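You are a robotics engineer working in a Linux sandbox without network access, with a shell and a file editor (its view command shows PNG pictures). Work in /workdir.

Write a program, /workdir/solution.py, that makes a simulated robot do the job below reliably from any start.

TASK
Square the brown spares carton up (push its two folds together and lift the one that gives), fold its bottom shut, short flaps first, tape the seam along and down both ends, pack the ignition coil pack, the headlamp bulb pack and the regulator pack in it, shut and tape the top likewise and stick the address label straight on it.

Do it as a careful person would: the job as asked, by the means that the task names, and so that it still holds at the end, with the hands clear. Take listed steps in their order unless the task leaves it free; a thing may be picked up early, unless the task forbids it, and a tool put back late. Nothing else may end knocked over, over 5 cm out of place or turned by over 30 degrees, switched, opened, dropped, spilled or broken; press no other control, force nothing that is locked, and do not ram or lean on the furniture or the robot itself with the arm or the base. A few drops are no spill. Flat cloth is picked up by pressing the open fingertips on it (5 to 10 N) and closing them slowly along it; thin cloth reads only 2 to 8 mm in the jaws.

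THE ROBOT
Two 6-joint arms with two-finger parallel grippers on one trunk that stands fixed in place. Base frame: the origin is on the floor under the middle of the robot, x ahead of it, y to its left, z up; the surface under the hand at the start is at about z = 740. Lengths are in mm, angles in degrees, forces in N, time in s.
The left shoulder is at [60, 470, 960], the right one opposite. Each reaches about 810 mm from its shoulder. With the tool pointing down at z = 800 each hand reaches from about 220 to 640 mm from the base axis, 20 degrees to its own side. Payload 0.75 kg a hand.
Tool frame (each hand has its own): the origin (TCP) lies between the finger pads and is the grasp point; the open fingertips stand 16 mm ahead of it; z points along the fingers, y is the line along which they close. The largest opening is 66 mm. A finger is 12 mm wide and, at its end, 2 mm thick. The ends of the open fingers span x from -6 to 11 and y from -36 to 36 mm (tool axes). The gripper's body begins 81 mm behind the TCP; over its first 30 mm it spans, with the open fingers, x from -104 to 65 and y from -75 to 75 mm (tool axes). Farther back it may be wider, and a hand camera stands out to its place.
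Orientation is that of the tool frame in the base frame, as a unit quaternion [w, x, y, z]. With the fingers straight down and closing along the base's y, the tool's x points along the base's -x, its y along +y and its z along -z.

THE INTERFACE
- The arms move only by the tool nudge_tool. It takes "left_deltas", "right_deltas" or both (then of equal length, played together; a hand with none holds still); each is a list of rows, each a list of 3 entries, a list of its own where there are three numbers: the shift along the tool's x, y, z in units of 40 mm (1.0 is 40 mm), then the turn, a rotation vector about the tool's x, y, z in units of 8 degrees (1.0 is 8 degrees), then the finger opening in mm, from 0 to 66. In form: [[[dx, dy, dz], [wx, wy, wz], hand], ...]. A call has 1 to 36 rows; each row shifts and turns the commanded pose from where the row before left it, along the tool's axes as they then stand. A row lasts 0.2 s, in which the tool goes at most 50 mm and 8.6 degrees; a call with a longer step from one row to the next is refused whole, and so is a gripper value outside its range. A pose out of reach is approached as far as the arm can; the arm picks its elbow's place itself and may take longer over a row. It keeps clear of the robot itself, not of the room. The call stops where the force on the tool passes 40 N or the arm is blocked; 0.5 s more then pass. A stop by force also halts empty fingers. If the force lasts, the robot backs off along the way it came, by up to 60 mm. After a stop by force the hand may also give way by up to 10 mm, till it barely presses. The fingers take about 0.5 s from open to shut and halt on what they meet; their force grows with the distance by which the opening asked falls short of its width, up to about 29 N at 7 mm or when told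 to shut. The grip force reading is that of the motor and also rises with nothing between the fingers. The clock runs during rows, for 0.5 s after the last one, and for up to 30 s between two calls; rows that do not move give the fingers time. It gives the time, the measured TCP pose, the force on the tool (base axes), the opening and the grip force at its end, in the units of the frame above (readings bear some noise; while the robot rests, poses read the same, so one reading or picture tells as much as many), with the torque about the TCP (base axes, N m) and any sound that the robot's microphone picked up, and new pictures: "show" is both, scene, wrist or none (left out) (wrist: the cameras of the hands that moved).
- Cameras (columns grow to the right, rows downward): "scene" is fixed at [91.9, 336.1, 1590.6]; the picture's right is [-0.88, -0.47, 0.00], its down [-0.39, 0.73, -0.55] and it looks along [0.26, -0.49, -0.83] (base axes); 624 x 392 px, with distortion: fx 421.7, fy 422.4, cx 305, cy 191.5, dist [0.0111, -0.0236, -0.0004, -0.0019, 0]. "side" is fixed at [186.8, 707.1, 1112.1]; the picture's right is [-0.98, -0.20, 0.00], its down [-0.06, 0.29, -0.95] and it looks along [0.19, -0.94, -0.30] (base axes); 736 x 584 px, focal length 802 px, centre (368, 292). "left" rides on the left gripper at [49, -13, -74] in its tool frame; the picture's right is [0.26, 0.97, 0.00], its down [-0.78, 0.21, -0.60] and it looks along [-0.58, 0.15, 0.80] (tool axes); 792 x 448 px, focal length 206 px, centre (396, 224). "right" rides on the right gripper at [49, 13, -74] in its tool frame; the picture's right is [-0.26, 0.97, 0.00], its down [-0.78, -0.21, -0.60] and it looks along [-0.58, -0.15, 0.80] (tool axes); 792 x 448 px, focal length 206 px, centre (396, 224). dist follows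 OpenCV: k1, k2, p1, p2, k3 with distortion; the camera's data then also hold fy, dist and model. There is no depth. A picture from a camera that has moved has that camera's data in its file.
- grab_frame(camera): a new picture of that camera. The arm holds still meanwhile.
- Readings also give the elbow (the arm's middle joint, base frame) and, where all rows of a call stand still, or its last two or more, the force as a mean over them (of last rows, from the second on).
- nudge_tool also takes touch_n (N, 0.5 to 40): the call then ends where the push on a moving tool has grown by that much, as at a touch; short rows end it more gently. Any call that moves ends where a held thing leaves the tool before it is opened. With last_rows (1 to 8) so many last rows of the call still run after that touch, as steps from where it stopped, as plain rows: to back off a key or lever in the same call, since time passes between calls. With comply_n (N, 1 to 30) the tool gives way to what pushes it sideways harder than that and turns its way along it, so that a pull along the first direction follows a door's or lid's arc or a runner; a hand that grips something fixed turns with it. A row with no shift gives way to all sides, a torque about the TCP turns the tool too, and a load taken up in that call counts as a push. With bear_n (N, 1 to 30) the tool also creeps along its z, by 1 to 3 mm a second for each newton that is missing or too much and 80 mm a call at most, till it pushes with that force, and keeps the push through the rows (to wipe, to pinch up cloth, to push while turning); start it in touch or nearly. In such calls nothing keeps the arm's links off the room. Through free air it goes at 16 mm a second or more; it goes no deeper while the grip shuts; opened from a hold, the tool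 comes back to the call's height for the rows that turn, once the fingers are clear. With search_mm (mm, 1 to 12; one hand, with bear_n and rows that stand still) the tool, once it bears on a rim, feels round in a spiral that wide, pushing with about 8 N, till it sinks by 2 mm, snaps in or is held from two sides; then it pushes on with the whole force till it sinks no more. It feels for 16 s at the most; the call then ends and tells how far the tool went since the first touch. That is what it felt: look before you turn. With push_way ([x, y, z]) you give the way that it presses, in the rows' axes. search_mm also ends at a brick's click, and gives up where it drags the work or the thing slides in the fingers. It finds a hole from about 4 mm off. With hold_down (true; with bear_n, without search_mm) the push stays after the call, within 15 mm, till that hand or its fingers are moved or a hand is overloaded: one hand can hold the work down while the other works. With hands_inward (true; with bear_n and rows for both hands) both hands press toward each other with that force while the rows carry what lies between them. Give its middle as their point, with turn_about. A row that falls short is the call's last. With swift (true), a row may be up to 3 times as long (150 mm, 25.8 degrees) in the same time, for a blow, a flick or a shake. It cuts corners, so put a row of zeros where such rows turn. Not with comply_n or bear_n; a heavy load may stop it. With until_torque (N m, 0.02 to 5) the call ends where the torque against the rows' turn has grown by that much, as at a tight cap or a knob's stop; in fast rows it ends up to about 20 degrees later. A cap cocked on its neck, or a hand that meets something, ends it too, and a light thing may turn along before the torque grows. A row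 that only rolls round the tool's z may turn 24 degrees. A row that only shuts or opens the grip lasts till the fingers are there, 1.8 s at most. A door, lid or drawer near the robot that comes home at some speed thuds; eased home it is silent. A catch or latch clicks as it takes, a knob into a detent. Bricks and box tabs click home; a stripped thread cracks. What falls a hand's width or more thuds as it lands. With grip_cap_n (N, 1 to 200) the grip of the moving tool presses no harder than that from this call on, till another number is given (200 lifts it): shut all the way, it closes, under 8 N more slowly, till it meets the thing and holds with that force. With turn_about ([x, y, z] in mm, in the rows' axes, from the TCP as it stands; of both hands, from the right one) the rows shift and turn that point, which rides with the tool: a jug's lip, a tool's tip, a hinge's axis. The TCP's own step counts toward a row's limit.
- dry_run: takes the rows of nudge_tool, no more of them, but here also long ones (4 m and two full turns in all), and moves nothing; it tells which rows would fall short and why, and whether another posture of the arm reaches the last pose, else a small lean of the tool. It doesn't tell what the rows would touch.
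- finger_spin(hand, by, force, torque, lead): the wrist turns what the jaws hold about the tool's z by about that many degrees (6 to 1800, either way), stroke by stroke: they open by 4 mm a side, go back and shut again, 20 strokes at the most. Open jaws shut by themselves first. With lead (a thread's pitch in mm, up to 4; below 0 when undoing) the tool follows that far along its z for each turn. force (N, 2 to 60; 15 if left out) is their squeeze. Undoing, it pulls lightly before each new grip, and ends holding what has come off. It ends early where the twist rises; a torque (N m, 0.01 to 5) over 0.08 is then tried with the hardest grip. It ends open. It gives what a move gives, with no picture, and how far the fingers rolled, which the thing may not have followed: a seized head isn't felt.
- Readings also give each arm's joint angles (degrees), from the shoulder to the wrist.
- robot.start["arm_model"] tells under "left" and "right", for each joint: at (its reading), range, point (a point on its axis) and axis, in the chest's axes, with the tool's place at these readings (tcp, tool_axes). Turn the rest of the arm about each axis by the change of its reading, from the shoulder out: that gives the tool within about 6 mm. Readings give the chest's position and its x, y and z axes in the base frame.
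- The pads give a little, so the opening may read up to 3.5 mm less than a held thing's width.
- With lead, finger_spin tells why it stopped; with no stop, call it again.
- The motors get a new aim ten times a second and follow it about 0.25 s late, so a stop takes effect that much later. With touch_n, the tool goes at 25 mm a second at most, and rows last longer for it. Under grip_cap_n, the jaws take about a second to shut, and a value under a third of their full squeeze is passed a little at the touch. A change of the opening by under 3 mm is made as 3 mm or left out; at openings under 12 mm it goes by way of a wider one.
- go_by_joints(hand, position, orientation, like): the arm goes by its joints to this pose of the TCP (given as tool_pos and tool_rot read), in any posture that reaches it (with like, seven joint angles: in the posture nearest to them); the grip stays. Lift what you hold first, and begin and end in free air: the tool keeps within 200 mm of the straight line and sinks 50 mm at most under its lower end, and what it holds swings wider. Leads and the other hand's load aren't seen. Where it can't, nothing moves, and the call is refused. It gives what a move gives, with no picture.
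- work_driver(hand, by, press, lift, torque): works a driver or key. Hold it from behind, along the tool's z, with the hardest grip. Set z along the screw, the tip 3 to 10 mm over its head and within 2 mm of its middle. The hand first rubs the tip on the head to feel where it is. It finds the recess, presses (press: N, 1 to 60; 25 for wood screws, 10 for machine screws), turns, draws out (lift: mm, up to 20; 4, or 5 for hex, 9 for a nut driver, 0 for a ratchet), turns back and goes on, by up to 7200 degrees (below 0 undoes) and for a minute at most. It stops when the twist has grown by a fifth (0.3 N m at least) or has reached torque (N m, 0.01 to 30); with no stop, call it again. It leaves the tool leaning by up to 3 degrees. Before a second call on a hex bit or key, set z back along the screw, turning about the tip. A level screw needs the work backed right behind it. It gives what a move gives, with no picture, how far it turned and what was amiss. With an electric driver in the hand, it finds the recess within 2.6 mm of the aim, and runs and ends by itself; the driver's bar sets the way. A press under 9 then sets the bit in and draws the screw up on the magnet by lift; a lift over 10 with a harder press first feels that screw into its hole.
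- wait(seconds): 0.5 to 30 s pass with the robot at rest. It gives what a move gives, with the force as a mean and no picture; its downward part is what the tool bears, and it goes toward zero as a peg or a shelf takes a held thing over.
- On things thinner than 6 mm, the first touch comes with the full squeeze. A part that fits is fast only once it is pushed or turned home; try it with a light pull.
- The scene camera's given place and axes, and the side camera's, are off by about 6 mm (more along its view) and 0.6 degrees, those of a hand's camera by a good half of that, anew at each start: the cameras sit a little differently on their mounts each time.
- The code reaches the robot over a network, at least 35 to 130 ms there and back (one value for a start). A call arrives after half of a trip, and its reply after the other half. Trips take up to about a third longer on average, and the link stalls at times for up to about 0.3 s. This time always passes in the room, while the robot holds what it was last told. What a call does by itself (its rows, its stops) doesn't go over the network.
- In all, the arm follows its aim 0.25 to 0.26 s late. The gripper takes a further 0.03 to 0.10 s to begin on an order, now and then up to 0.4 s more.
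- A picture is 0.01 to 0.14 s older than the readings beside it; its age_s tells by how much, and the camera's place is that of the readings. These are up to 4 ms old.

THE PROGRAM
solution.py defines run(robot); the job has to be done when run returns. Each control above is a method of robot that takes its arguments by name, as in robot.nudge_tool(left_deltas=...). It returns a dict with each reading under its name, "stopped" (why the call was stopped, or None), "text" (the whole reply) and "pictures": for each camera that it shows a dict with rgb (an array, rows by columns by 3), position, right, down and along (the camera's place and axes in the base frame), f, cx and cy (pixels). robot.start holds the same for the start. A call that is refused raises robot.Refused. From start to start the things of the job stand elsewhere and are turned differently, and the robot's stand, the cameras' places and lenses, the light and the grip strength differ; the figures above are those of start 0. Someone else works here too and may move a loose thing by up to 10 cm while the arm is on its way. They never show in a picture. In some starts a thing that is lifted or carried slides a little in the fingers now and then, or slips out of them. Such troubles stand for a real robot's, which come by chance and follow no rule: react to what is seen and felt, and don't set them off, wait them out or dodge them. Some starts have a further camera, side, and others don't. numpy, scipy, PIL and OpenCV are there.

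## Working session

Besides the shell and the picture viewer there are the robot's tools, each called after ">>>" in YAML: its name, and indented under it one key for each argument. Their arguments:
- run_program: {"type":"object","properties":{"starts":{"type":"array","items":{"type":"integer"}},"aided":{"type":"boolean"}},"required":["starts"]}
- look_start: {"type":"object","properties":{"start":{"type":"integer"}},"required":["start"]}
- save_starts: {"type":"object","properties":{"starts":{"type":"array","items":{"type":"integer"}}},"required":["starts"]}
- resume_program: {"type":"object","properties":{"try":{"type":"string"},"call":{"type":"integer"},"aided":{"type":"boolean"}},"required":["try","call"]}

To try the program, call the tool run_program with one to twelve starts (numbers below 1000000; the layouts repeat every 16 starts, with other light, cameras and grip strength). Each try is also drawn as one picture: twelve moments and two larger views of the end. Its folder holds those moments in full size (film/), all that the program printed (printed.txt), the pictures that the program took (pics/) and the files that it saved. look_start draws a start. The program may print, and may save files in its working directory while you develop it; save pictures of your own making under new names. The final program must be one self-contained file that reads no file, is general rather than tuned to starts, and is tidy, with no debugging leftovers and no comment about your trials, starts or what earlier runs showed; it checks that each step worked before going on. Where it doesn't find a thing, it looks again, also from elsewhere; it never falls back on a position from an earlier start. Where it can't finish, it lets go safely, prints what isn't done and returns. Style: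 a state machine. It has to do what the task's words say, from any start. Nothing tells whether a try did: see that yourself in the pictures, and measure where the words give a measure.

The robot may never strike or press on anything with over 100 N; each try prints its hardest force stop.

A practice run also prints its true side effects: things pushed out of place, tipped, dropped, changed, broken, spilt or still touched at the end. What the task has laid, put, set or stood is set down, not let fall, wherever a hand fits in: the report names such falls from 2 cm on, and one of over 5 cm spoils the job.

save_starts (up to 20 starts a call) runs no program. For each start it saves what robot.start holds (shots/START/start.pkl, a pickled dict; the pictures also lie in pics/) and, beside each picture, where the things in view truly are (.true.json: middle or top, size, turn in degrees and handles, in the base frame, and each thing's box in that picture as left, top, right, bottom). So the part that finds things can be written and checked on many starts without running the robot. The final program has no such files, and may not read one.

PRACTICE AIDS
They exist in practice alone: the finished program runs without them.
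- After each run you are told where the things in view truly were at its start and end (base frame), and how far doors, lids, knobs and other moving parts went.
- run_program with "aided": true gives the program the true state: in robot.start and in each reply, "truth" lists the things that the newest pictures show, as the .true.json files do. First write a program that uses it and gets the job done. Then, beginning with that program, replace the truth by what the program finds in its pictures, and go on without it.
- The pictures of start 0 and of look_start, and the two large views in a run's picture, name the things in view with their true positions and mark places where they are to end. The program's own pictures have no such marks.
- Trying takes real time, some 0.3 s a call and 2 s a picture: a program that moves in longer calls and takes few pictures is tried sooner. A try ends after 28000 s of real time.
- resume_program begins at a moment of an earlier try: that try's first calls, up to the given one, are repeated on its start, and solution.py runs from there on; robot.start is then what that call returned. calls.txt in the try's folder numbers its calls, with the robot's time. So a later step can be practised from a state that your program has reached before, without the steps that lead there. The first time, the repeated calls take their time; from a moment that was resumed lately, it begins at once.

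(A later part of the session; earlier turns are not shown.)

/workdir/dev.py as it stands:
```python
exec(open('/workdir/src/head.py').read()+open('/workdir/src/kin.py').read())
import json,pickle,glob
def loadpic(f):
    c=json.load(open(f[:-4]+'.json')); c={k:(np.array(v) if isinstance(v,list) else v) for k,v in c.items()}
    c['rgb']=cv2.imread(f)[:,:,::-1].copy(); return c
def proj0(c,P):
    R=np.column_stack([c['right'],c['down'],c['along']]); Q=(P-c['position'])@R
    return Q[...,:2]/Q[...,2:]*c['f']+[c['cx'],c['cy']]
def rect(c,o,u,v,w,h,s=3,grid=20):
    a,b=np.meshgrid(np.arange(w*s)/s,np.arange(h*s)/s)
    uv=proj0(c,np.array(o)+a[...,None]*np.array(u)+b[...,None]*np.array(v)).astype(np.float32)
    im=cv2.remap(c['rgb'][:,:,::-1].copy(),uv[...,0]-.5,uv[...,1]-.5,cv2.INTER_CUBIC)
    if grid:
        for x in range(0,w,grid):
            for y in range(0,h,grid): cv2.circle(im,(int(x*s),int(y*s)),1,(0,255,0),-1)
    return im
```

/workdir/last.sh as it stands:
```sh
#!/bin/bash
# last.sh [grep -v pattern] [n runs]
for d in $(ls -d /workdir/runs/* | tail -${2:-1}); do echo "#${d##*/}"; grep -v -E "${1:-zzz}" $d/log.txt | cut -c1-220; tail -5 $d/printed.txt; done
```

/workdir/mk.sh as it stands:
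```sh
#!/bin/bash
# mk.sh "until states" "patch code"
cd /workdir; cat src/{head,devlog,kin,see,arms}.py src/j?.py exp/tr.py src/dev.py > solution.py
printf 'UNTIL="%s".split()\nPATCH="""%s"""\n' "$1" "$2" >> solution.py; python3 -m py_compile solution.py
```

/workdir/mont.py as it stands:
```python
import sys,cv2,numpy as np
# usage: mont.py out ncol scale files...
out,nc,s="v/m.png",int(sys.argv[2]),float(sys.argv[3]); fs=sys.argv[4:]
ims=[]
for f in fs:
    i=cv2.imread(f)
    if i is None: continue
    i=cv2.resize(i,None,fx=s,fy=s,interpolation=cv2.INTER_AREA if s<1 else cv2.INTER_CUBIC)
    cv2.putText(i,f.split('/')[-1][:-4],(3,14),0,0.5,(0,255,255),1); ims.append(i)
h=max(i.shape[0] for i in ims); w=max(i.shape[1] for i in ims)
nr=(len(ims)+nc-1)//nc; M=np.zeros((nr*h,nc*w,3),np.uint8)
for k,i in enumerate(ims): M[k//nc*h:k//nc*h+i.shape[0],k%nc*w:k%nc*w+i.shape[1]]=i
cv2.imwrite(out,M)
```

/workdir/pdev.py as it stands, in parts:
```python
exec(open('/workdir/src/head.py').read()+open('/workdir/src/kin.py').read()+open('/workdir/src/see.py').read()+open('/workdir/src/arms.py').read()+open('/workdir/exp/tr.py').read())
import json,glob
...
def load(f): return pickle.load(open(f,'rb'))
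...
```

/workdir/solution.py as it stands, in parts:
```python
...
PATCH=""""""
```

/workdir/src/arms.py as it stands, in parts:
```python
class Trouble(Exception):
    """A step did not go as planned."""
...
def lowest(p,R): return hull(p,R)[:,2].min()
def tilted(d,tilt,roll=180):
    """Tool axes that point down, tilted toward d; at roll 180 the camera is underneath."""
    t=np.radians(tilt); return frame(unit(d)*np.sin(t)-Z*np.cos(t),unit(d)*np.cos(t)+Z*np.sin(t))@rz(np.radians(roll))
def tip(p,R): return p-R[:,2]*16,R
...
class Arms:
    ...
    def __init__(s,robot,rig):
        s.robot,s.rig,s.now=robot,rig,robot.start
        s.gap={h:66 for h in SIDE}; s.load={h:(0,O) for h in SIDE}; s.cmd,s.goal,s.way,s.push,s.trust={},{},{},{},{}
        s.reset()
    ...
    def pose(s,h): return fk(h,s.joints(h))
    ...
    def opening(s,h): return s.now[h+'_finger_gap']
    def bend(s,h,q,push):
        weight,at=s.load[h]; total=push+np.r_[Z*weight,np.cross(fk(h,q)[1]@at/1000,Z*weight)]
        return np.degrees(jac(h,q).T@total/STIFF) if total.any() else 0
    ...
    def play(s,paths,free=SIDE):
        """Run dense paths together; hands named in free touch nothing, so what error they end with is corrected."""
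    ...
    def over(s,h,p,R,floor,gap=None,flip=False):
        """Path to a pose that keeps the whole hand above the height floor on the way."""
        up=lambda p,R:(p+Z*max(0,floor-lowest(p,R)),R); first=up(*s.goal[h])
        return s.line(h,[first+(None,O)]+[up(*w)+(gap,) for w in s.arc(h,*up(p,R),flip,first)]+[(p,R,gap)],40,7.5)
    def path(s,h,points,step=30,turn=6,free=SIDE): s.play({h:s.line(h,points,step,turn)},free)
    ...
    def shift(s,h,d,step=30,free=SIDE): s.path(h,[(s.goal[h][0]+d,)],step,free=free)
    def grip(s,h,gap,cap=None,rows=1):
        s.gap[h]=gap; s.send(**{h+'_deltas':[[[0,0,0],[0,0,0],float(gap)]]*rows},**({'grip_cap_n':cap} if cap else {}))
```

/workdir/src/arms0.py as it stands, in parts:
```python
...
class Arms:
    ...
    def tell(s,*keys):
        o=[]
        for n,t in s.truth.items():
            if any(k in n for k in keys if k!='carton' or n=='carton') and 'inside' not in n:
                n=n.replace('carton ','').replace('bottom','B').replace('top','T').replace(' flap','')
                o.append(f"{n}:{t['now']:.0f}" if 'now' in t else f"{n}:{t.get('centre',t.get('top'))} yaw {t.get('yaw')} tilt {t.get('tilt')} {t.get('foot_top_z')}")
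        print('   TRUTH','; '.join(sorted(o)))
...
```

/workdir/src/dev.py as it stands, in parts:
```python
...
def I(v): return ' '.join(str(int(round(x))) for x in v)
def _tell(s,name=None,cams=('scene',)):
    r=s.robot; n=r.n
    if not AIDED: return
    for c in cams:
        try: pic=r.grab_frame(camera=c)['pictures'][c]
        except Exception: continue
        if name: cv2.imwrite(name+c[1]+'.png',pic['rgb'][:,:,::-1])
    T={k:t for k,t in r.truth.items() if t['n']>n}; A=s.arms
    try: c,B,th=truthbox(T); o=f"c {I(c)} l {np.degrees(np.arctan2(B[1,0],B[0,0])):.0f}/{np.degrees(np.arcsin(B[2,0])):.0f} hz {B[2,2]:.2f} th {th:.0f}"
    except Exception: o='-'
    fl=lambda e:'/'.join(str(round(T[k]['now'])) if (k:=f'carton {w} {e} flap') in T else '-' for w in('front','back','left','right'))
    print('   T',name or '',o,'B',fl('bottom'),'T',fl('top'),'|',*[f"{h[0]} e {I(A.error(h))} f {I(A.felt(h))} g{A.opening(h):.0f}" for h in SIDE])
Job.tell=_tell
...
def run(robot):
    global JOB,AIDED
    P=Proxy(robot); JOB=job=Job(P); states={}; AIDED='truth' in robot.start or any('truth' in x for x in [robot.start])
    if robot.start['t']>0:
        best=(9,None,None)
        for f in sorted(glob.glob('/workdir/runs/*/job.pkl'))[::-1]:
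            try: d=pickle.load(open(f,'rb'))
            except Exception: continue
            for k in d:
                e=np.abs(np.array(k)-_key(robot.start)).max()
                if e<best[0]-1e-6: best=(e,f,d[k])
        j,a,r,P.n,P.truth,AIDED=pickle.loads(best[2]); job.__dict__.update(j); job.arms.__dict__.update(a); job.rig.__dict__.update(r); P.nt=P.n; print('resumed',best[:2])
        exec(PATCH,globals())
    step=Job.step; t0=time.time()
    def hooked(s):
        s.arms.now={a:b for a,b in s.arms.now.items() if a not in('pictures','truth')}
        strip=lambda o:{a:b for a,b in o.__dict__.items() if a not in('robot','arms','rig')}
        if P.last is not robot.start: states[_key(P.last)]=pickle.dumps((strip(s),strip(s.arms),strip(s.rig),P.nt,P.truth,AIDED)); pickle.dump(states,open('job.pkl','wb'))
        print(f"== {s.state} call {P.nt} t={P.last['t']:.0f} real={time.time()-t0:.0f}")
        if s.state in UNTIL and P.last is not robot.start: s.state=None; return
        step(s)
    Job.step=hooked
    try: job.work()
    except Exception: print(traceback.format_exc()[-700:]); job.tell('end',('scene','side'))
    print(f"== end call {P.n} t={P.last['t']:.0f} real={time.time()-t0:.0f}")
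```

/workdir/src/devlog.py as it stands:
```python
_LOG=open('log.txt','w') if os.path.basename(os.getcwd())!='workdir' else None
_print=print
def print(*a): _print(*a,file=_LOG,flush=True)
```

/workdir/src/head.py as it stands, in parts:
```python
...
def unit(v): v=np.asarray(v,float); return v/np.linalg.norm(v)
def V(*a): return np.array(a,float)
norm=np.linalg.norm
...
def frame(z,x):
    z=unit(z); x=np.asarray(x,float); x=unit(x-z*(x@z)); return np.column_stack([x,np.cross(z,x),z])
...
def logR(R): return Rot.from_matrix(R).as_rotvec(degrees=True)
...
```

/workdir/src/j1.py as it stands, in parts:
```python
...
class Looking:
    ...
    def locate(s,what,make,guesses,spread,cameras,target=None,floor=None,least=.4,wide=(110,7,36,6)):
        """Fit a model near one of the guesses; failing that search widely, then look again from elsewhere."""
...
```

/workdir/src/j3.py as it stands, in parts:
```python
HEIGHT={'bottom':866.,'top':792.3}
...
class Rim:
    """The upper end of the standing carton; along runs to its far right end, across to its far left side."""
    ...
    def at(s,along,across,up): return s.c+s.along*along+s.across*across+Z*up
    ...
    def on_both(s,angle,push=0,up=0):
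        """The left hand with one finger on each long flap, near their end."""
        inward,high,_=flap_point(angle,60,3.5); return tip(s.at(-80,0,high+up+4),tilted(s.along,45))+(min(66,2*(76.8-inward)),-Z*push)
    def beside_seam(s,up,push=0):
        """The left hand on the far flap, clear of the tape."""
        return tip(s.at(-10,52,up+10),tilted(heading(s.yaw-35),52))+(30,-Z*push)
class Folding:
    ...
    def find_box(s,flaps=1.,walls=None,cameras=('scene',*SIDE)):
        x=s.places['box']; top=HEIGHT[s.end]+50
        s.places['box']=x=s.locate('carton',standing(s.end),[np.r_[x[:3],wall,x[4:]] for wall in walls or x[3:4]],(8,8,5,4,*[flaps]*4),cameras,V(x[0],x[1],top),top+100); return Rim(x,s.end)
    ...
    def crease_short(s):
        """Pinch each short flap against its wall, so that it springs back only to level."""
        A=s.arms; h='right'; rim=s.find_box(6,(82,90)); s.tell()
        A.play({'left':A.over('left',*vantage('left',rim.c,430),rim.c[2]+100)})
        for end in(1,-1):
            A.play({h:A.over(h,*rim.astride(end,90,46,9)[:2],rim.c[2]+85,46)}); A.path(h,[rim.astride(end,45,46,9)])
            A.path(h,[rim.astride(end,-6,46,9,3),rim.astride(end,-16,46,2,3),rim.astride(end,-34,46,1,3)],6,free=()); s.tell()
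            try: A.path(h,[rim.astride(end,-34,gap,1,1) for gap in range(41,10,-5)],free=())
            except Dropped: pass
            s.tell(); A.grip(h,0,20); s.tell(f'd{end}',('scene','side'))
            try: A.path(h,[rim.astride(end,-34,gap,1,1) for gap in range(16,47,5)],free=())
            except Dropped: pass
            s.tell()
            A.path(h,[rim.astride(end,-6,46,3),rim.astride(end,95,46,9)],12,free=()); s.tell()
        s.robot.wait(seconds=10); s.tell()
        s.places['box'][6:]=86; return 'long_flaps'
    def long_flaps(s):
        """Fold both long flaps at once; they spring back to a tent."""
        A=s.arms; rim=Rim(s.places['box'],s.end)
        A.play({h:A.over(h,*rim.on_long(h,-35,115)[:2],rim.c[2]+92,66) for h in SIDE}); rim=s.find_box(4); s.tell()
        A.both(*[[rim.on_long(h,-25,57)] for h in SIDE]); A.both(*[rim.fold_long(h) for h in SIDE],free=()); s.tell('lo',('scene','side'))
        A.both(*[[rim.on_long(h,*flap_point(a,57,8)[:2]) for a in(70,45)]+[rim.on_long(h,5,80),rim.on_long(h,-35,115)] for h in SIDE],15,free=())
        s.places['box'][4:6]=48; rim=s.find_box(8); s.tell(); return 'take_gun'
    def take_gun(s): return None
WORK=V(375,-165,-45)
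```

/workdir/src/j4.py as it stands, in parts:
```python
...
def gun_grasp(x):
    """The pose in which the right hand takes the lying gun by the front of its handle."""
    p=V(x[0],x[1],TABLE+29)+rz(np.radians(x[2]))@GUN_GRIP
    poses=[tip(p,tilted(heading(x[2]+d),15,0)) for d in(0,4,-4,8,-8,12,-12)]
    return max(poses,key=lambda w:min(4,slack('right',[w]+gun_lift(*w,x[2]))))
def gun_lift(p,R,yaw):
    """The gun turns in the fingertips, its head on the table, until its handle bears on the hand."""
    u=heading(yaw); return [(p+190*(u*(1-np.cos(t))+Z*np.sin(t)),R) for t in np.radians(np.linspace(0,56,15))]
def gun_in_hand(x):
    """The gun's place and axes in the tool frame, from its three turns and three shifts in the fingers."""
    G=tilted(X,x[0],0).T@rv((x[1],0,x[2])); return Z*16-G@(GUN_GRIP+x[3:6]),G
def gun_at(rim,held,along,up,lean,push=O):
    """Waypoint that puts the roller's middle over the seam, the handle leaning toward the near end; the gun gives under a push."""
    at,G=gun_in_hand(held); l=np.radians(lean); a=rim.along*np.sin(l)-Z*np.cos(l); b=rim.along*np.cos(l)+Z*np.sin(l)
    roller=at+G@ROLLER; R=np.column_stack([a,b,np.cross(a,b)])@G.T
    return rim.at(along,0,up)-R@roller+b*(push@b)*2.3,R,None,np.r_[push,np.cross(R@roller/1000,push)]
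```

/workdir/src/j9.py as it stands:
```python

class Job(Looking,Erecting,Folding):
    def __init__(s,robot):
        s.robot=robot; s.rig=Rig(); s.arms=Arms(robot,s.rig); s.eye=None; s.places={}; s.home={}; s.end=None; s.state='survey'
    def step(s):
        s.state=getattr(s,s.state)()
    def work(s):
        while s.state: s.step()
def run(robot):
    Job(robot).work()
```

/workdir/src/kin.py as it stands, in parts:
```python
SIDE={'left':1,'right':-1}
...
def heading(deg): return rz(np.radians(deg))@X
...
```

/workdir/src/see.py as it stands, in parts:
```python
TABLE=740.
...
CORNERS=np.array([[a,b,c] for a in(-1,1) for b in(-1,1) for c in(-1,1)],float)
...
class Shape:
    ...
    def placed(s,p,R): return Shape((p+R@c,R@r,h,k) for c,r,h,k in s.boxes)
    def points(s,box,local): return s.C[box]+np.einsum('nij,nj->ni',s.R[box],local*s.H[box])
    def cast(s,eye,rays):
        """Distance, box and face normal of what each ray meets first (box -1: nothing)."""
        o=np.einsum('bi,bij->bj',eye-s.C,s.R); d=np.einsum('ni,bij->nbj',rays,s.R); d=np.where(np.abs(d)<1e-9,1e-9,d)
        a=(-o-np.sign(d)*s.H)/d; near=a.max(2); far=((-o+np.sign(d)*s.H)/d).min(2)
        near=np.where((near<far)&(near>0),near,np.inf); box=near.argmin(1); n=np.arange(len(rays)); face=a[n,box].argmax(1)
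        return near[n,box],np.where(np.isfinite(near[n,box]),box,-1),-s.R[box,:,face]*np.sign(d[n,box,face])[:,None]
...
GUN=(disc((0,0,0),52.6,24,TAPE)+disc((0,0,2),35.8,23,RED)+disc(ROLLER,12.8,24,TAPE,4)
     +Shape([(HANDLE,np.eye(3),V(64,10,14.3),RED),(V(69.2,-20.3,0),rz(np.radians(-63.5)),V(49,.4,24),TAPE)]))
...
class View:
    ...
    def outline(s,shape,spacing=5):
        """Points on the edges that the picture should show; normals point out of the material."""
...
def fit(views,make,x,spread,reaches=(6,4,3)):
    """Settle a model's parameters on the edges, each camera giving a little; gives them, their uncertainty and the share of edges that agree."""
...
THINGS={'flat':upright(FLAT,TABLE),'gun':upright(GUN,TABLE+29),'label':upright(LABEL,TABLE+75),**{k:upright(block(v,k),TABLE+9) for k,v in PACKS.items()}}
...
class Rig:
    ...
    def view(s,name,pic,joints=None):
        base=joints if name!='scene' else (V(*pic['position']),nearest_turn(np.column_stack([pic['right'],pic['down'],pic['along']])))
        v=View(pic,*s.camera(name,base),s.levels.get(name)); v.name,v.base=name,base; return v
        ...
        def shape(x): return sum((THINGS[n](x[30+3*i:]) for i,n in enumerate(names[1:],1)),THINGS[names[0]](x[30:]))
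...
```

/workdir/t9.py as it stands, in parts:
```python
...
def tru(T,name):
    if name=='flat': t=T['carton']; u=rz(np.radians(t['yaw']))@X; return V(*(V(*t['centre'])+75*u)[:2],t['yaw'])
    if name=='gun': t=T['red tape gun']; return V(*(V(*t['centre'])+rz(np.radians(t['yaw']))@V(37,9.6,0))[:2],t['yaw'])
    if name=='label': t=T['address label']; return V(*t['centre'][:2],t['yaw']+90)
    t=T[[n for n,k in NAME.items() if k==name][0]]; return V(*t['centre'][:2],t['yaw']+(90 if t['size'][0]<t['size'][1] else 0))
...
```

```bash
cd /workdir; python3 - <<'E'
p='/workdir/src/arms.py'; t=open(p).read()
t=t.replace("s.load={h:(0,O) for h in SIDE};","s.load={h:(0,O) for h in SIDE}; s.below={h:O[None] for h in SIDE};")
t=t.replace("up=lambda p,R:(p+Z*max(0,floor-lowest(p,R)),R)","up=lambda p,R:(p+Z*max(0,floor-min(lowest(p,R),(p+s.below[h]@R.T)[:,2].min())),R)")
t=t.replace("    def bend(s,h,q,push):","""    def carry(s,h,weight=0,outline=O[None]):
        \"\"\"Note what the hand holds: its weight and points on its outside, in the tool frame.\"\"\"
        s.load[h]=weight,outline.mean(0); s.below[h]=outline
    def bend(s,h,q,push):""")
open(p,'w').write(t)
p='/workdir/src/j3.py'; t=open(p).read()
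t=t.replace("return tip(s.at(-10,52,up+10),tilted(heading(s.yaw-35),52))+(30,-Z*push)","return tip(s.at(-20,52,up+11),tilted(heading(s.yaw-45),55))+(0,-Z*push)")
t=t.replace("    def take_gun(s): return None\n","")
t=t.replace("        s.robot.wait(seconds=10); s.tell()\n","")
open(p,'w').write(t)
p='/workdir/src/j9.py'; t=open(p).read()
t=t.replace("Folding)","Folding,Taping)"); open(p,'w').write(t)
p='/workdir/src/see.py'; t=open(p).read()
t=t.replace("    def cast(s,eye,rays):","    def corners(s): return s.points(np.repeat(np.arange(len(s.C)),8),np.tile(CORNERS,(len(s.C),1)))\n    def cast(s,eye,rays):"); open(p,'w').write(t)
E
cat >> src/j4.py <<'E'
class Taping:
    """Working the tape gun."""
    def take_gun(s):
        A=s.arms; h='right'; x=s.places['gun']; p,R=gun_grasp(x); high=HEIGHT[s.end]+130
        A.play({h:A.over(h,p+Z*130,R,high,50)})
        s.places['gun']=seen=s.locate('tape gun',THINGS['gun'],[x],(8,8,5),('scene',h),V(*x[:2],TABLE),high); s.tell()
        if norm(seen[:2]-x[:2])>25: return 'take_gun'
        p,R=gun_grasp(seen); A.path(h,[(p-R[:,2]*60,R,50)]); A.path(h,[(p-R[:,2]*25,)]); A.path(h,[(p,)],12); s.tell('g0',('scene',h)); A.grip(h,0,200); s.tell()
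        if not 14<A.opening(h)<26: raise Trouble('the handle is not in the fingers')
        s.gun_rest=gun_lift(*A.pose(h),seen[2]); A.carry(h,3); A.play({h:s.gun_rest},()); s.tell('g1',('scene',h))
        s.held=V(67,0,0,0,0,0); A.carry(h,GUN_WEIGHT,GUN.placed(*gun_in_hand(s.held)).corners()); A.shift(h,Z*40,15); s.tell('g2',('scene',h))
        return 'aim_gun'
    def find_gun_in_hand(s):
        A=s.arms; p,R=A.pose('right'); view=s.view('right')
        def make(x): at,G=gun_in_hand(x); return GUN.placed(p+R@at,R@G)
        s.held,_,share=max((fit([view],make,s.held+V(turn,0,0,slid,0,0),(6,3,3,10,1.5,6),(10,7,4,3)) for turn,slid in((0,0),(-7,0),(7,0),(0,-12),(0,12))),key=lambda f:f[2])
        print('   held',s.robot.n,np.round(s.held,1),np.round(_,1),round(share,2))
        if share<.35: raise Trouble('the tape gun is not in the hand')
    def aim_gun(s):
        """Bring the gun beside the far end of the carton, and see how it sits in the fingers."""
        A=s.arms; rim=Rim(s.places['box'],s.end); s.find_gun_in_hand()
        A.play({'right':A.over('right',*gun_at(rim,s.held,185,-20,0)[:2],815),'left':A.over('left',*rim.on_both(46,0,60)[:2],rim.c[2]+80,66)}); s.tell('g3',('scene','right','side'))
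        s.find_gun_in_hand(); s.find_box(4); s.tell(); return 'hold_flaps'
    def hold_flaps(s):
        A=s.arms; rim=Rim(s.places['box'],s.end)
        A.path('left',[rim.on_both(46,0,14)]); A.path('left',[rim.on_both(a,np.interp(a,(46,60,90),(0,10,18))) for a in np.linspace(46,90,12)],free=()); s.tell('h0',('scene','side'))
        s.places['box'][4:8]=90; return 'tape'
    def tape(s):
        A=s.arms; h='right'; rim=Rim(s.places['box'],s.end); t=-rim.along; G=lambda *w:gun_at(rim,s.held,*w)
        A.path(h,[G(165,-55,0)]); A.path(h,[G(138,-55,-3)]); s.tell()
        A.path(h,[G(126,-55,-3),G(126,-55,-3,t*6)],4,free=()); s.tell('t0',('scene','side'))
        A.path(h,[G(126,-4,-3,t*6)],7,free=()); s.tell()
        A.path(h,[G(124,10,0,t*3),G(120,21,3,O),G(108,21,8,O),G(106,16,8,-Z*8)],4,3,free=()); s.tell('t1',('scene','side'))
        A.path(h,[G(-25,16,18,-Z*8)],8,free=()); s.tell('t2',('scene','side'))
        return 'tape_on'
    def tape_on(s):
        A=s.arms; h='right'; rim=Rim(s.places['box'],s.end); t=-rim.along; G=lambda *w:gun_at(rim,s.held,*w); p,R=A.goal['left']
        A.path('left',[(p,R,None,O),(p-R[:,2]*50+Z*10,),(p-R[:,2]*50+Z*10+rim.across*60,R,0),rim.beside_seam(30)],20); s.tell()
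        A.path('left',[rim.beside_seam(0),rim.beside_seam(0,18)],6,free=()); s.tell('t3',('scene','side'))
        A.path(h,[G(-108,16,28,-Z*8)],8,free=()); s.tell()
        A.path(h,[G(-120,14,33,-Z*3),G(-131,8,38,O),G(-129,-6,43,O),G(-126,-8,45,-t*6)],4,3,free=()); s.tell('t4',('scene','side'))
        A.path(h,[G(-126,-65,45,-t*6)],7,free=()); s.tell('t5',('scene','side')); return 'cut'
    def cut(s): return None
E
cat > /tmp/add.py <<'E'
p='/workdir/src/dev.py'; t=open(p).read()
t=t.replace("    print('   T',name or ''","""    if 'red tape gun' in T and A.load['right'][0]:
        g=T['red tape gun']; rim=Rim(s.places['box'],s.end); p,R=A.pose('right'); d=unit(V(*g['centre'])-g['handles'][0]); G0=R@gun_in_hand(getattr(s,'held',V(20,0,0,0,0,0)))[1]
        G=Rot.align_vectors([d,G0[:,1]],[unit(V(93.4,17,0)),Y],weights=[100,1])[0].as_matrix(); ro=V(*g['centre'])+G@V(137.6,-55,0)-rim.c
        o+=f" ro {I((ro@rim.along,ro@rim.across,ro[2]))} gt {I(logR(G0.T@G))}"
    print('   T',name or ''""")
t=t.replace("exec(PATCH,globals())","job.arms.__dict__.setdefault('below',{h:O[None] for h in SIDE}); exec(PATCH,globals())")
open(p,'w').write(t)
E
python3 /tmp/add.py; ./mk.sh 'hold_flaps' ''
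```

```text
(no output)
```

>>> resume_program:
  try: "073_start10"
  call: 117
  aided: true

```text
start 10: the program ran to its end; ended at 229 s after 21 calls; force stops 0; side effects: pk gun is still touched; picture: runs/074_start10/film.png
truly, at the start (base frame, mm): brown spares carton middle [472.0, -208.0, 742.0], turned -94.0 degrees; ignition coil pack middle [372.0, 110.0, 770.0], turned -75.0 degrees; brown spares carton inside top [428.0, -205.0, 818.0], turned -94.0 degrees; headlamp bulb pack middle [356.0, -6.0, 771.0], turned -75.0 degrees; regulator pack middle [443.0, 17.0, 767.0], turned -75.0 degrees; address label middle [567.0, 110.0, 815.0], turned -80.0 degrees; brown spares carton back bottom flap middle [374.0, -352.0, 751.0], turned to 0.0 degrees (shut 90.0, open 0.0); small goods board middle [389.0, 44.0, 744.0], turned -75.0 degrees; brown spares carton front bottom flap middle [384.0, -202.0, 742.0], turned to 0.0 degrees (shut 90.0, open 0.0); brown spares carton back wall middle [463.0, -358.0, 751.0], turned to 178.0 degrees (shut 90.0, open 0.0); brown spares carton left bottom flap middle [390.0, -168.0, 748.0], turned to 0.0 degrees (shut 90.0, open 0.0); brown spares carton left wall middle [475.0, -173.0, 748.0], turned to 2.0 degrees (shut 90.0, open 0.0); brown spares carton back top flap middle [551.0, -364.0, 751.0], turned to 0.0 degrees (shut 90.0, open 0.0); brown spares carton front top flap middle [561.0, -214.0, 742.0], turned to 0.0 degrees (shut 90.0, open 0.0); brown spares carton left top flap middle [559.0, -179.0, 748.0], turned to 0.0 degrees (shut 90.0, open 0.0); label feeder middle [593.0, 115.0, 777.0], turned -80.0 degrees
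truly, at the end (base frame, mm): brown spares carton middle [276.0, -254.0, 866.0], turned -45.0 degrees; ignition coil pack middle [372.0, 110.0, 770.0], turned -75.0 degrees; brown spares carton inside top [331.0, -200.0, 911.0], turned -45.0 degrees; headlamp bulb pack middle [358.0, -7.0, 771.0], turned -75.0 degrees; regulator pack middle [443.0, 17.0, 767.0], turned -75.0 degrees; address label middle [567.0, 110.0, 815.0], turned -80.0 degrees; red tape gun middle [571.0, -552.0, 955.0], turned 12.0 degrees; brown spares carton back bottom flap middle [370.0, -170.0, 943.0], turned to 46.8 degrees (shut 90.0, open 0.0); brown spares carton back wall middle [390.0, -151.0, 866.0], turned to 92.6 degrees (shut 90.0, open 0.0); brown spares carton right bottom flap middle [386.0, -254.0, 909.0], turned to 96.3 degrees (shut 90.0, open 0.0); brown spares carton left bottom flap middle [280.0, -151.0, 909.0], turned to 96.2 degrees (shut 90.0, open 0.0); brown spares carton front bottom flap middle [296.0, -235.0, 944.0], turned to 45.9 degrees (shut 90.0, open 0.0); brown spares carton right wall middle [412.0, -282.0, 866.0], turned to 87.4 degrees (shut 90.0, open 0.0); brown spares carton left wall middle [255.0, -123.0, 866.0], turned to 87.4 degrees (shut 90.0, open 0.0); brown spares carton back top flap middle [390.0, -151.0, 778.0], turned to 0.9 degrees (shut 90.0, open 0.0); brown spares carton right top flap middle [412.0, -282.0, 782.0], turned to -0.0 degrees (shut 90.0, open 0.0)
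truly, parts that move: brown spares carton back bottom flap turns from 90 (shut) to 0 (open) degrees: 0 at the start, -0.7 to 89.8 on the way, 46.8 at the end; brown spares carton front bottom flap turns from 90 (shut) to 0 (open) degrees: 0 at the start, 0 to 90.5 on the way, 45.9 at the end; brown spares carton back wall turns from 90 (shut) to 0 (open) degrees: 178 at the start, 92.6 to 178 on the way, 92.6 at the end; brown spares carton left bottom flap turns from 90 (shut) to 0 (open) degrees: 0 at the start, 0 to 172 on the way, 96.2 at the end; brown spares carton left wall turns from 90 (shut) to 0 (open) degrees: 2 at the start, 2 to 87.4 on the way, 87.4 at the end; brown spares carton back top flap turns from 90 (shut) to 0 (open) degrees: 0 at the start, 0 to 1.7 on the way, 0.9 at the end; brown spares carton front top flap turns from 90 (shut) to 0 (open) degrees: 0 at the start, 0 to 1.3 on the way, 0.6 at the end; brown spares carton left top flap turns from 90 (shut) to 0 (open) degrees: 0 at the start, 0 to 0 on the way, 0 at the end
```

```bash
cd /workdir; ./last.sh
```

```text
#074_start10
resumed (np.float64(0.2999999999999545), '/workdir/runs/073_start10/job.pkl')
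== take_gun call 117 t=207 real=0
   found 121 [523.4, -557.0, 11.7] [1.3 1.2] 0.71
   T  c 333 -203 866 l -45/0 hz -1.00 th 87 B 46/47/96/96 T -/1/-/0 | l e 2 -2 -4 f -2 3 2 g66 r e -1 4 -4 f -1 -2 1 g50
   T g0 c 333 -203 866 l -45/0 hz -1.00 th 87 B 46/47/96/96 T -/1/-/0 | l e 1 -2 -3 f 0 0 1 g66 r e 2 1 0 f -2 -1 1 g50
   T  c 333 -203 866 l -45/0 hz -1.00 th 87 B 46/47/96/96 T -/1/-/0 | l e 1 -1 -2 f 0 0 0 g66 r e 4 0 0 f -3 0 2 g22
   T g1 c 333 -203 866 l -45/0 hz -1.00 th 87 ro 529 1 -37 gt 0 9 0 B 46/47/96/96 T -/1/-/0 | l e 1 -2 -1 f 1 -1 0 g66 r e -3 0 -4 f 1 0 3 g22
   T g2 c 333 -203 866 l -45/0 hz -1.00 th 87 ro 531 3 1 gt 0 -36 0 B 46/47/96/96 T -/1/-/0 | l e 1 -1 0 f 0 0 0 g66 r e 2 0 -3 f -1 0 1 g22
== aim_gun call 133 t=227 real=24
   held 136 [57.4 -1.1  1.2 -0.5 -1.5  5.7] [0.4 0.4 0.2 1.3 0.9 1.4] 0.24
      ~~~~~~~~^^
  File "solution.py", line 738, in work
    while s.state: s.step()
                   ~~~~~~^^
  File "solution.py", line 827, in hooked
    step(s)
    ~~~~^^^
  File "solution.py", line 736, in step
    s.state=getattr(s,s.state)()
            ~~~~~~~~~~~~~~~~~~^^
  File "solution.py", line 708, in aim_gun
    A=s.arms; rim=Rim(s.places['box'],s.end); s.find_gun_in_hand()
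                                              ~~~~~~~~~~~~~~~~~~^^
  File "solution.py", line 705, in find_gun_in_hand
    if share<.35: raise Trouble('the tape gun is not in the hand')
                  ^^^^^^^^^^^^^^^^^^^^^^^^^^^^^^^^^^^^^^^^^^^^^^^^
<run_path>.Trouble: the tape gun is not in the hand

   T end c 333 -203 866 l -45/0 hz -1.00 th 87 ro 532 4 4 gt 0 -27 -1 B 46/47/96/96 T -/1/-/0 | l e 1 -1 0 f 0 0 0 g66 r e 2 0 -3 f -1 0 1 g22
== end call 138 t=227 real=29
```

```bash
cd /workdir; cd runs/074_start10; python3 ../../mont.py ../../v/m.png 2 1 g0i.png g1i.png g2i.png g2c.png
```

```text
(no output)
```

View /workdir/v/m.png

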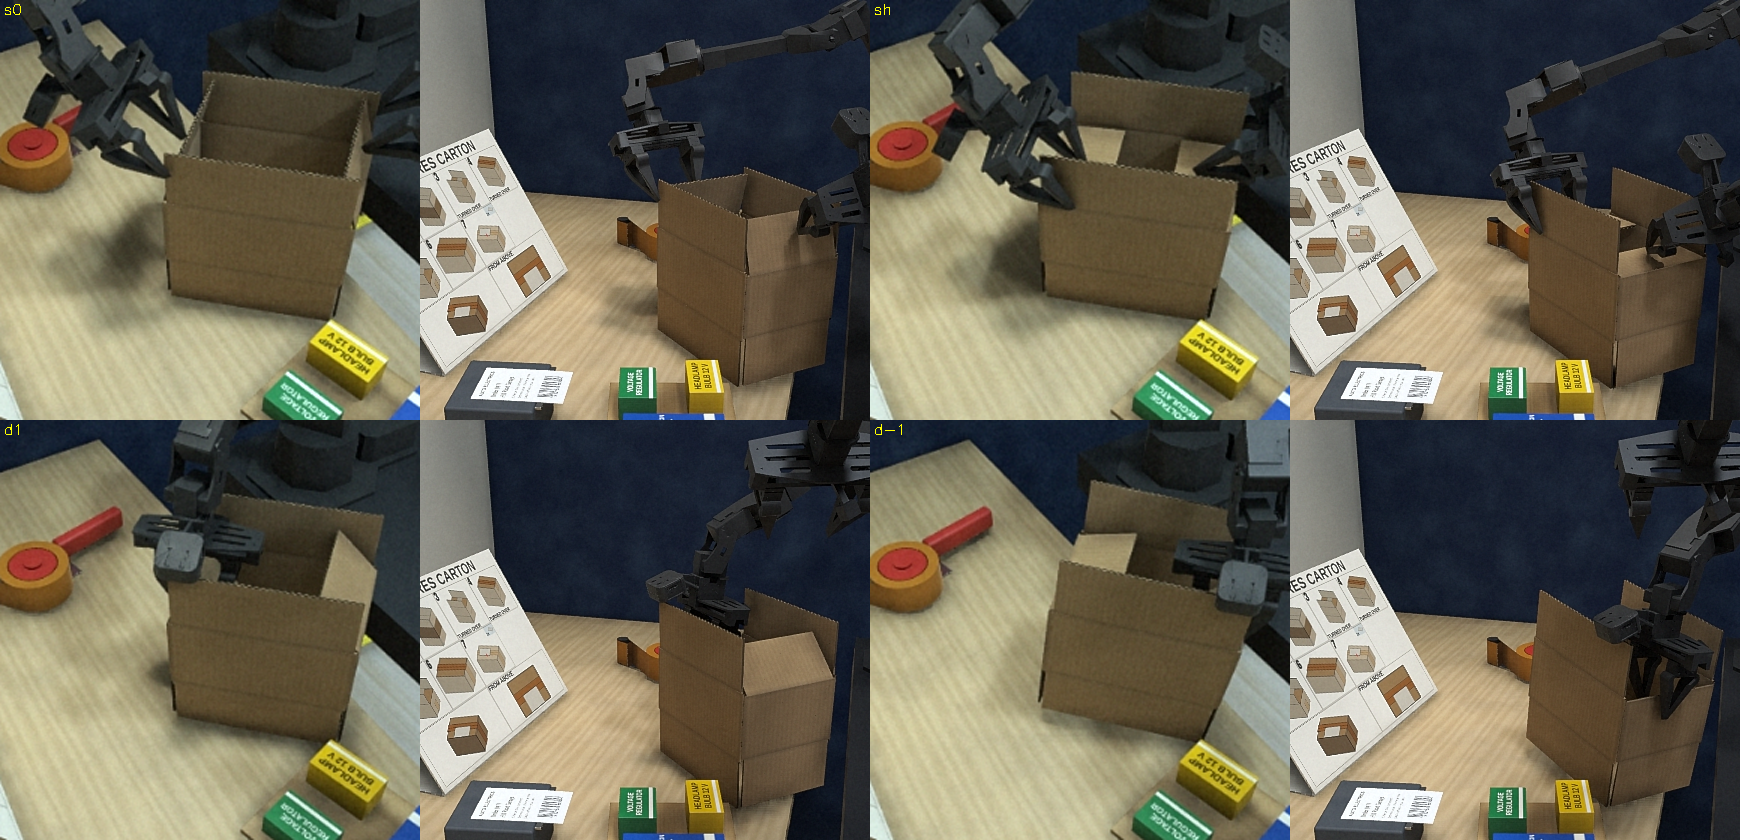

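```bash
cd /workdir; sed -i "s/cv2.imwrite(name+c\[1\]+'.png'/cv2.imwrite(name+{'scene':'c','side':'i','right':'r','left':'l'}[c]+'.png'/" src/dev.py
cat > pv.py <<'E'
import sys,cv2,numpy as np,glob,os
# pv.py ncol name[:x0,y0,x1,y1[,scale]] ...   (names in last run or RUN=nnn); default crops by camera letter
d=sorted(glob.glob('/workdir/runs/'+os.environ.get('RUN','')+'*'))[-1]; ims=[]
D={'c':(150,0,490,300,1.3),'i':(130,60,620,450,1),'r':(130,0,660,448,.87),'l':(130,0,660,448,.87)}
for a in sys.argv[2:]:
    n,_,c=a.partition(':'); im=cv2.imread(f'{d}/{n}.png')
    if im is None: continue
    c=[float(x) for x in c.split(',')] if c else D.get(n[-1],(0,0,999,999,1)); x0,y0,x1,y1=map(int,c[:4]); k=c[4] if len(c)>4 else 1
    im=cv2.resize(im[y0:y1,x0:x1],None,fx=k,fy=k,interpolation=cv2.INTER_CUBIC if k>=1 else cv2.INTER_AREA); cv2.putText(im,n,(3,14),0,.5,(0,255,255),1); ims.append(im)
nc=int(sys.argv[1]); h=max(i.shape[0] for i in ims); rows=[np.hstack([np.pad(i,((0,h-i.shape[0]),(0,0),(0,0))) for i in ims[k:k+nc]]) for k in range(0,len(ims),nc)]
w=max(r.shape[1] for r in rows); cv2.imwrite('/workdir/v/m.png',np.vstack([np.pad(r,((0,0),(0,w-r.shape[1]),(0,0))) for r in rows]))
E
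python3 pv.py 3 g0i:130,0,660,448,.87 g2i:130,0,660,448,.87 g2c:0,0,400,300,1.3
```

```text
(no output)
```

View /workdir/v/m.png

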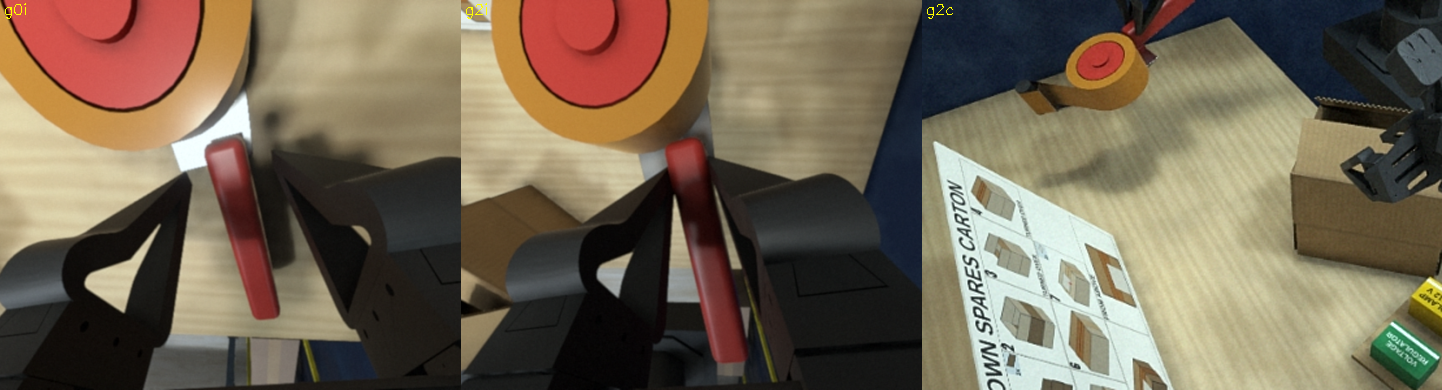

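```bash
cd /workdir; python3 - <<'E'
p='/workdir/src/j4.py'; t=open(p).read()
t=t.replace("s.tell('g0',('scene',h)); A.grip(h,0,200); s.tell()","A.grip(h,0,10); s.tell()")
t=t.replace("A.shift(h,Z*40,15); s.tell('g2'","A.shift(h,Z*25,15); A.grip(h,0,200); s.tell('g2'")
open(p,'w').write(t)
E
./mk.sh 'hold_flaps' ''
```

```text
(no output)
```

>>> resume_program:
  try: "073_start10"
  call: 117
  aided: true

```text
start 10: the program ran to its end; ended at 241 s after 27 calls; force stops 0; side effects: pk gun is still touched; picture: runs/075_start10/film.png
truly, at the start (base frame, mm): brown spares carton middle [472.0, -208.0, 742.0], turned -94.0 degrees; ignition coil pack middle [372.0, 110.0, 770.0], turned -75.0 degrees; brown spares carton inside top [428.0, -205.0, 818.0], turned -94.0 degrees; headlamp bulb pack middle [356.0, -6.0, 771.0], turned -75.0 degrees; regulator pack middle [443.0, 17.0, 767.0], turned -75.0 degrees; address label middle [567.0, 110.0, 815.0], turned -80.0 degrees; brown spares carton back bottom flap middle [374.0, -352.0, 751.0], turned to 0.0 degrees (shut 90.0, open 0.0); small goods board middle [389.0, 44.0, 744.0], turned -75.0 degrees; brown spares carton front bottom flap middle [384.0, -202.0, 742.0], turned to 0.0 degrees (shut 90.0, open 0.0); brown spares carton back wall middle [463.0, -358.0, 751.0], turned to 178.0 degrees (shut 90.0, open 0.0); brown spares carton left bottom flap middle [390.0, -168.0, 748.0], turned to 0.0 degrees (shut 90.0, open 0.0); brown spares carton left wall middle [475.0, -173.0, 748.0], turned to 2.0 degrees (shut 90.0, open 0.0); brown spares carton back top flap middle [551.0, -364.0, 751.0], turned to 0.0 degrees (shut 90.0, open 0.0); brown spares carton front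 top flap middle [561.0, -214.0, 742.0], turned to 0.0 degrees (shut 90.0, open 0.0); brown spares carton left top flap middle [559.0, -179.0, 748.0], turned to 0.0 degrees (shut 90.0, open 0.0); label feeder middle [593.0, 115.0, 777.0], turned -80.0 degrees
truly, at the end (base frame, mm): brown spares carton middle [276.0, -254.0, 866.0], turned -45.0 degrees; ignition coil pack middle [372.0, 110.0, 770.0], turned -75.0 degrees; brown spares carton inside top [331.0, -200.0, 911.0], turned -45.0 degrees; headlamp bulb pack middle [358.0, -7.0, 771.0], turned -75.0 degrees; regulator pack middle [443.0, 17.0, 767.0], turned -75.0 degrees; address label middle [567.0, 110.0, 815.0], turned -80.0 degrees; red tape gun middle [493.0, -362.0, 1036.0], turned 39.0 degrees; brown spares carton left bottom flap middle [280.0, -151.0, 909.0], turned to 96.2 degrees (shut 90.0, open 0.0); brown spares carton front bottom flap middle [296.0, -235.0, 944.0], turned to 45.9 degrees (shut 90.0, open 0.0); brown spares carton back bottom flap middle [370.0, -170.0, 943.0], turned to 46.8 degrees (shut 90.0, open 0.0); brown spares carton left wall middle [255.0, -123.0, 866.0], turned to 87.4 degrees (shut 90.0, open 0.0); brown spares carton back wall middle [390.0, -151.0, 866.0], turned to 92.6 degrees (shut 90.0, open 0.0); brown spares carton right bottom flap middle [386.0, -254.0, 909.0], turned to 96.3 degrees (shut 90.0, open 0.0); brown spares carton right wall middle [412.0, -282.0, 866.0], turned to 87.4 degrees (shut 90.0, open 0.0); brown spares carton left top flap middle [255.0, -123.0, 782.0], turned to 0.0 degrees (shut 90.0, open 0.0); brown spares carton back top flap middle [390.0, -151.0, 778.0], turned to 0.9 degrees (shut 90.0, open 0.0)
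truly, parts that move: brown spares carton back bottom flap turns from 90 (shut) to 0 (open) degrees: 0 at the start, 0 to 46.8 on the way, 46.8 at the end; brown spares carton front bottom flap turns from 90 (shut) to 0 (open) degrees: 0 at the start, 0 to 45.9 on the way, 45.9 at the end; brown spares carton back wall turns from 90 (shut) to 0 (open) degrees: 178 at the start, 92.6 to 178 on the way, 92.6 at the end; brown spares carton left bottom flap turns from 90 (shut) to 0 (open) degrees: 0 at the start, 0 to 96.2 on the way, 96.2 at the end; brown spares carton left wall turns from 90 (shut) to 0 (open) degrees: 2 at the start, 2 to 87.4 on the way, 87.4 at the end; brown spares carton back top flap turns from 90 (shut) to 0 (open) degrees: 0 at the start, 0 to 0.9 on the way, 0.9 at the end; brown spares carton front top flap turns from 90 (shut) to 0 (open) degrees: 0 at the start, 0 to 0.6 on the way, 0.6 at the end; brown spares carton left top flap turns from 90 (shut) to 0 (open) degrees: 0 at the start, 0 to 0 on the way, 0 at the end
```

```bash
cd /workdir; ./last.sh '~~|\^\^|File'; python3 pv.py 3 g2r g2c:0,0,400,300,1.3 g3r g3c g3i
```

```text
#075_start10
resumed (np.float64(0.2999999999999545), '/workdir/runs/073_start10/job.pkl')
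== take_gun call 117 t=207 real=0
   found 121 [523.0, -557.0, 11.7] [1.3 1.2] 0.7
   T  c 333 -203 866 l -45/0 hz -1.00 th 87 B 46/47/96/96 T -/1/-/0 | l e 2 -2 -4 f -2 3 2 g66 r e -1 4 -4 f -1 -2 1 g50
   T  c 333 -203 866 l -45/0 hz -1.00 th 87 B 46/47/96/96 T -/1/-/0 | l e 1 -2 -1 f 0 -1 1 g66 r e 4 1 0 f -3 0 3 g22
   T g1 c 333 -203 866 l -45/0 hz -1.00 th 87 ro 497 -44 -124 gt 0 42 0 B 46/47/96/96 T -/1/-/0 | l e 1 -2 0 f 1 -1 0 g66 r e -3 1 -3 f 0 0 3 g22
   T g2 c 333 -203 866 l -45/0 hz -1.00 th 87 ro 502 -44 -97 gt 0 -4 0 B 46/47/96/96 T -/1/-/0 | l e 2 -2 1 f 1 -1 0 g66 r e 1 -1 -1 f 0 0 -1 g22
== aim_gun call 132 t=229 real=26
   held 135 [61.6  0.7  0.   3.2 -0.9  5.9] [0.3 0.3 0.2 1.1 0.9 1.1] 0.66
   T g3 c 333 -202 866 l -45/-0 hz -1.00 th 87 ro 170 5 -18 gt 0 1 0 B 46/47/96/96 T -/1/0/- | l e -4 -1 -8 f 0 1 0 g66 r e -2 3 -1 f 0 -1 0 g22
   held 140 [61.4  0.2 -0.1  2.1 -1.3  6. ] [0.3 0.3 0.2 1.1 0.9 1.1] 0.62
   found 143 [336.6, -208.8, -45.3, 88.4, 47.7, 46.6, 95.3, 88.3] [0.8 0.9] 0.7
   T  c 333 -202 866 l -45/-0 hz -1.00 th 87 ro 164 5 -18 gt 0 1 0 B 46/47/96/96 T -/1/0/- | l e -4 -1 -8 f 0 1 0 g66 r e -2 3 -1 f 0 -1 0 g22
== hold_flaps call 136 t=238 real=46
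== end call 144 t=238 real=46
```

View /workdir/v/m.png

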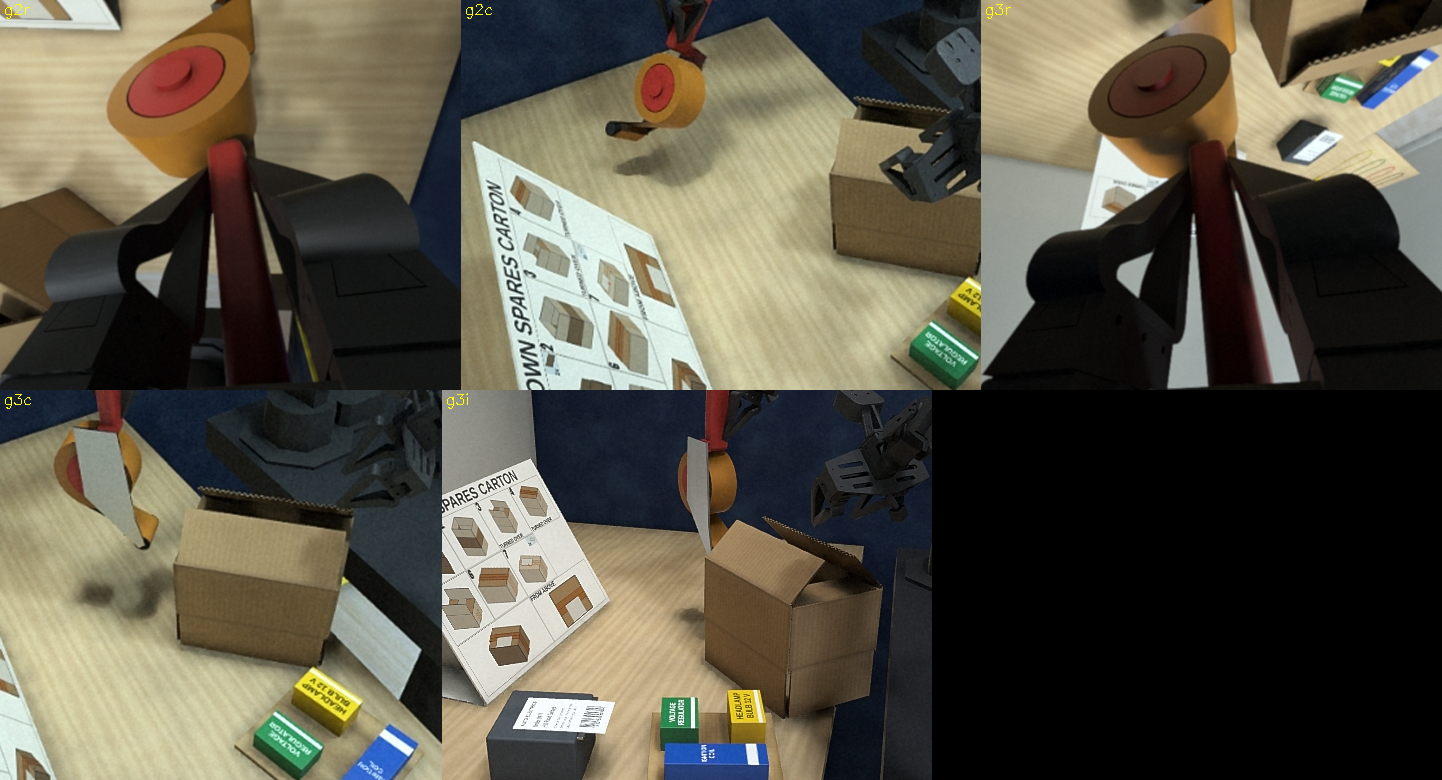

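```bash
cd /workdir
sed -i 's/s.held=V(67,0,0,0,0,0)/s.held=V(62,0,0,0,0,3)/' src/j4.py
python3 - <<'E'
p='/workdir/src/dev.py'; t=open(p).read()
t=t.replace("ro=V(*g['centre'])+G@V(137.6,-55,0)-rim.c","ro=V(*g['centre'])+G@V(135,-52,0)-(c+Z*50.5 if o!='-' else rim.c)")
t=t.replace("print(traceback.format_exc()[-700:])","print(*[l[:150] for l in traceback.format_exc().split('\\n') if l.strip() and not set(l)<=set(' ~^')][-6:],sep='\\n')")
open(p,'w').write(t)
p='/workdir/src/devlog.py'; t=open(p).read().replace("def print(*a): _print(*a,","def print(*a,**k): _print(*a,**k,"); open(p,'w').write(t)
E
./mk.sh 'cut' ''
```

```text
(no output)
```

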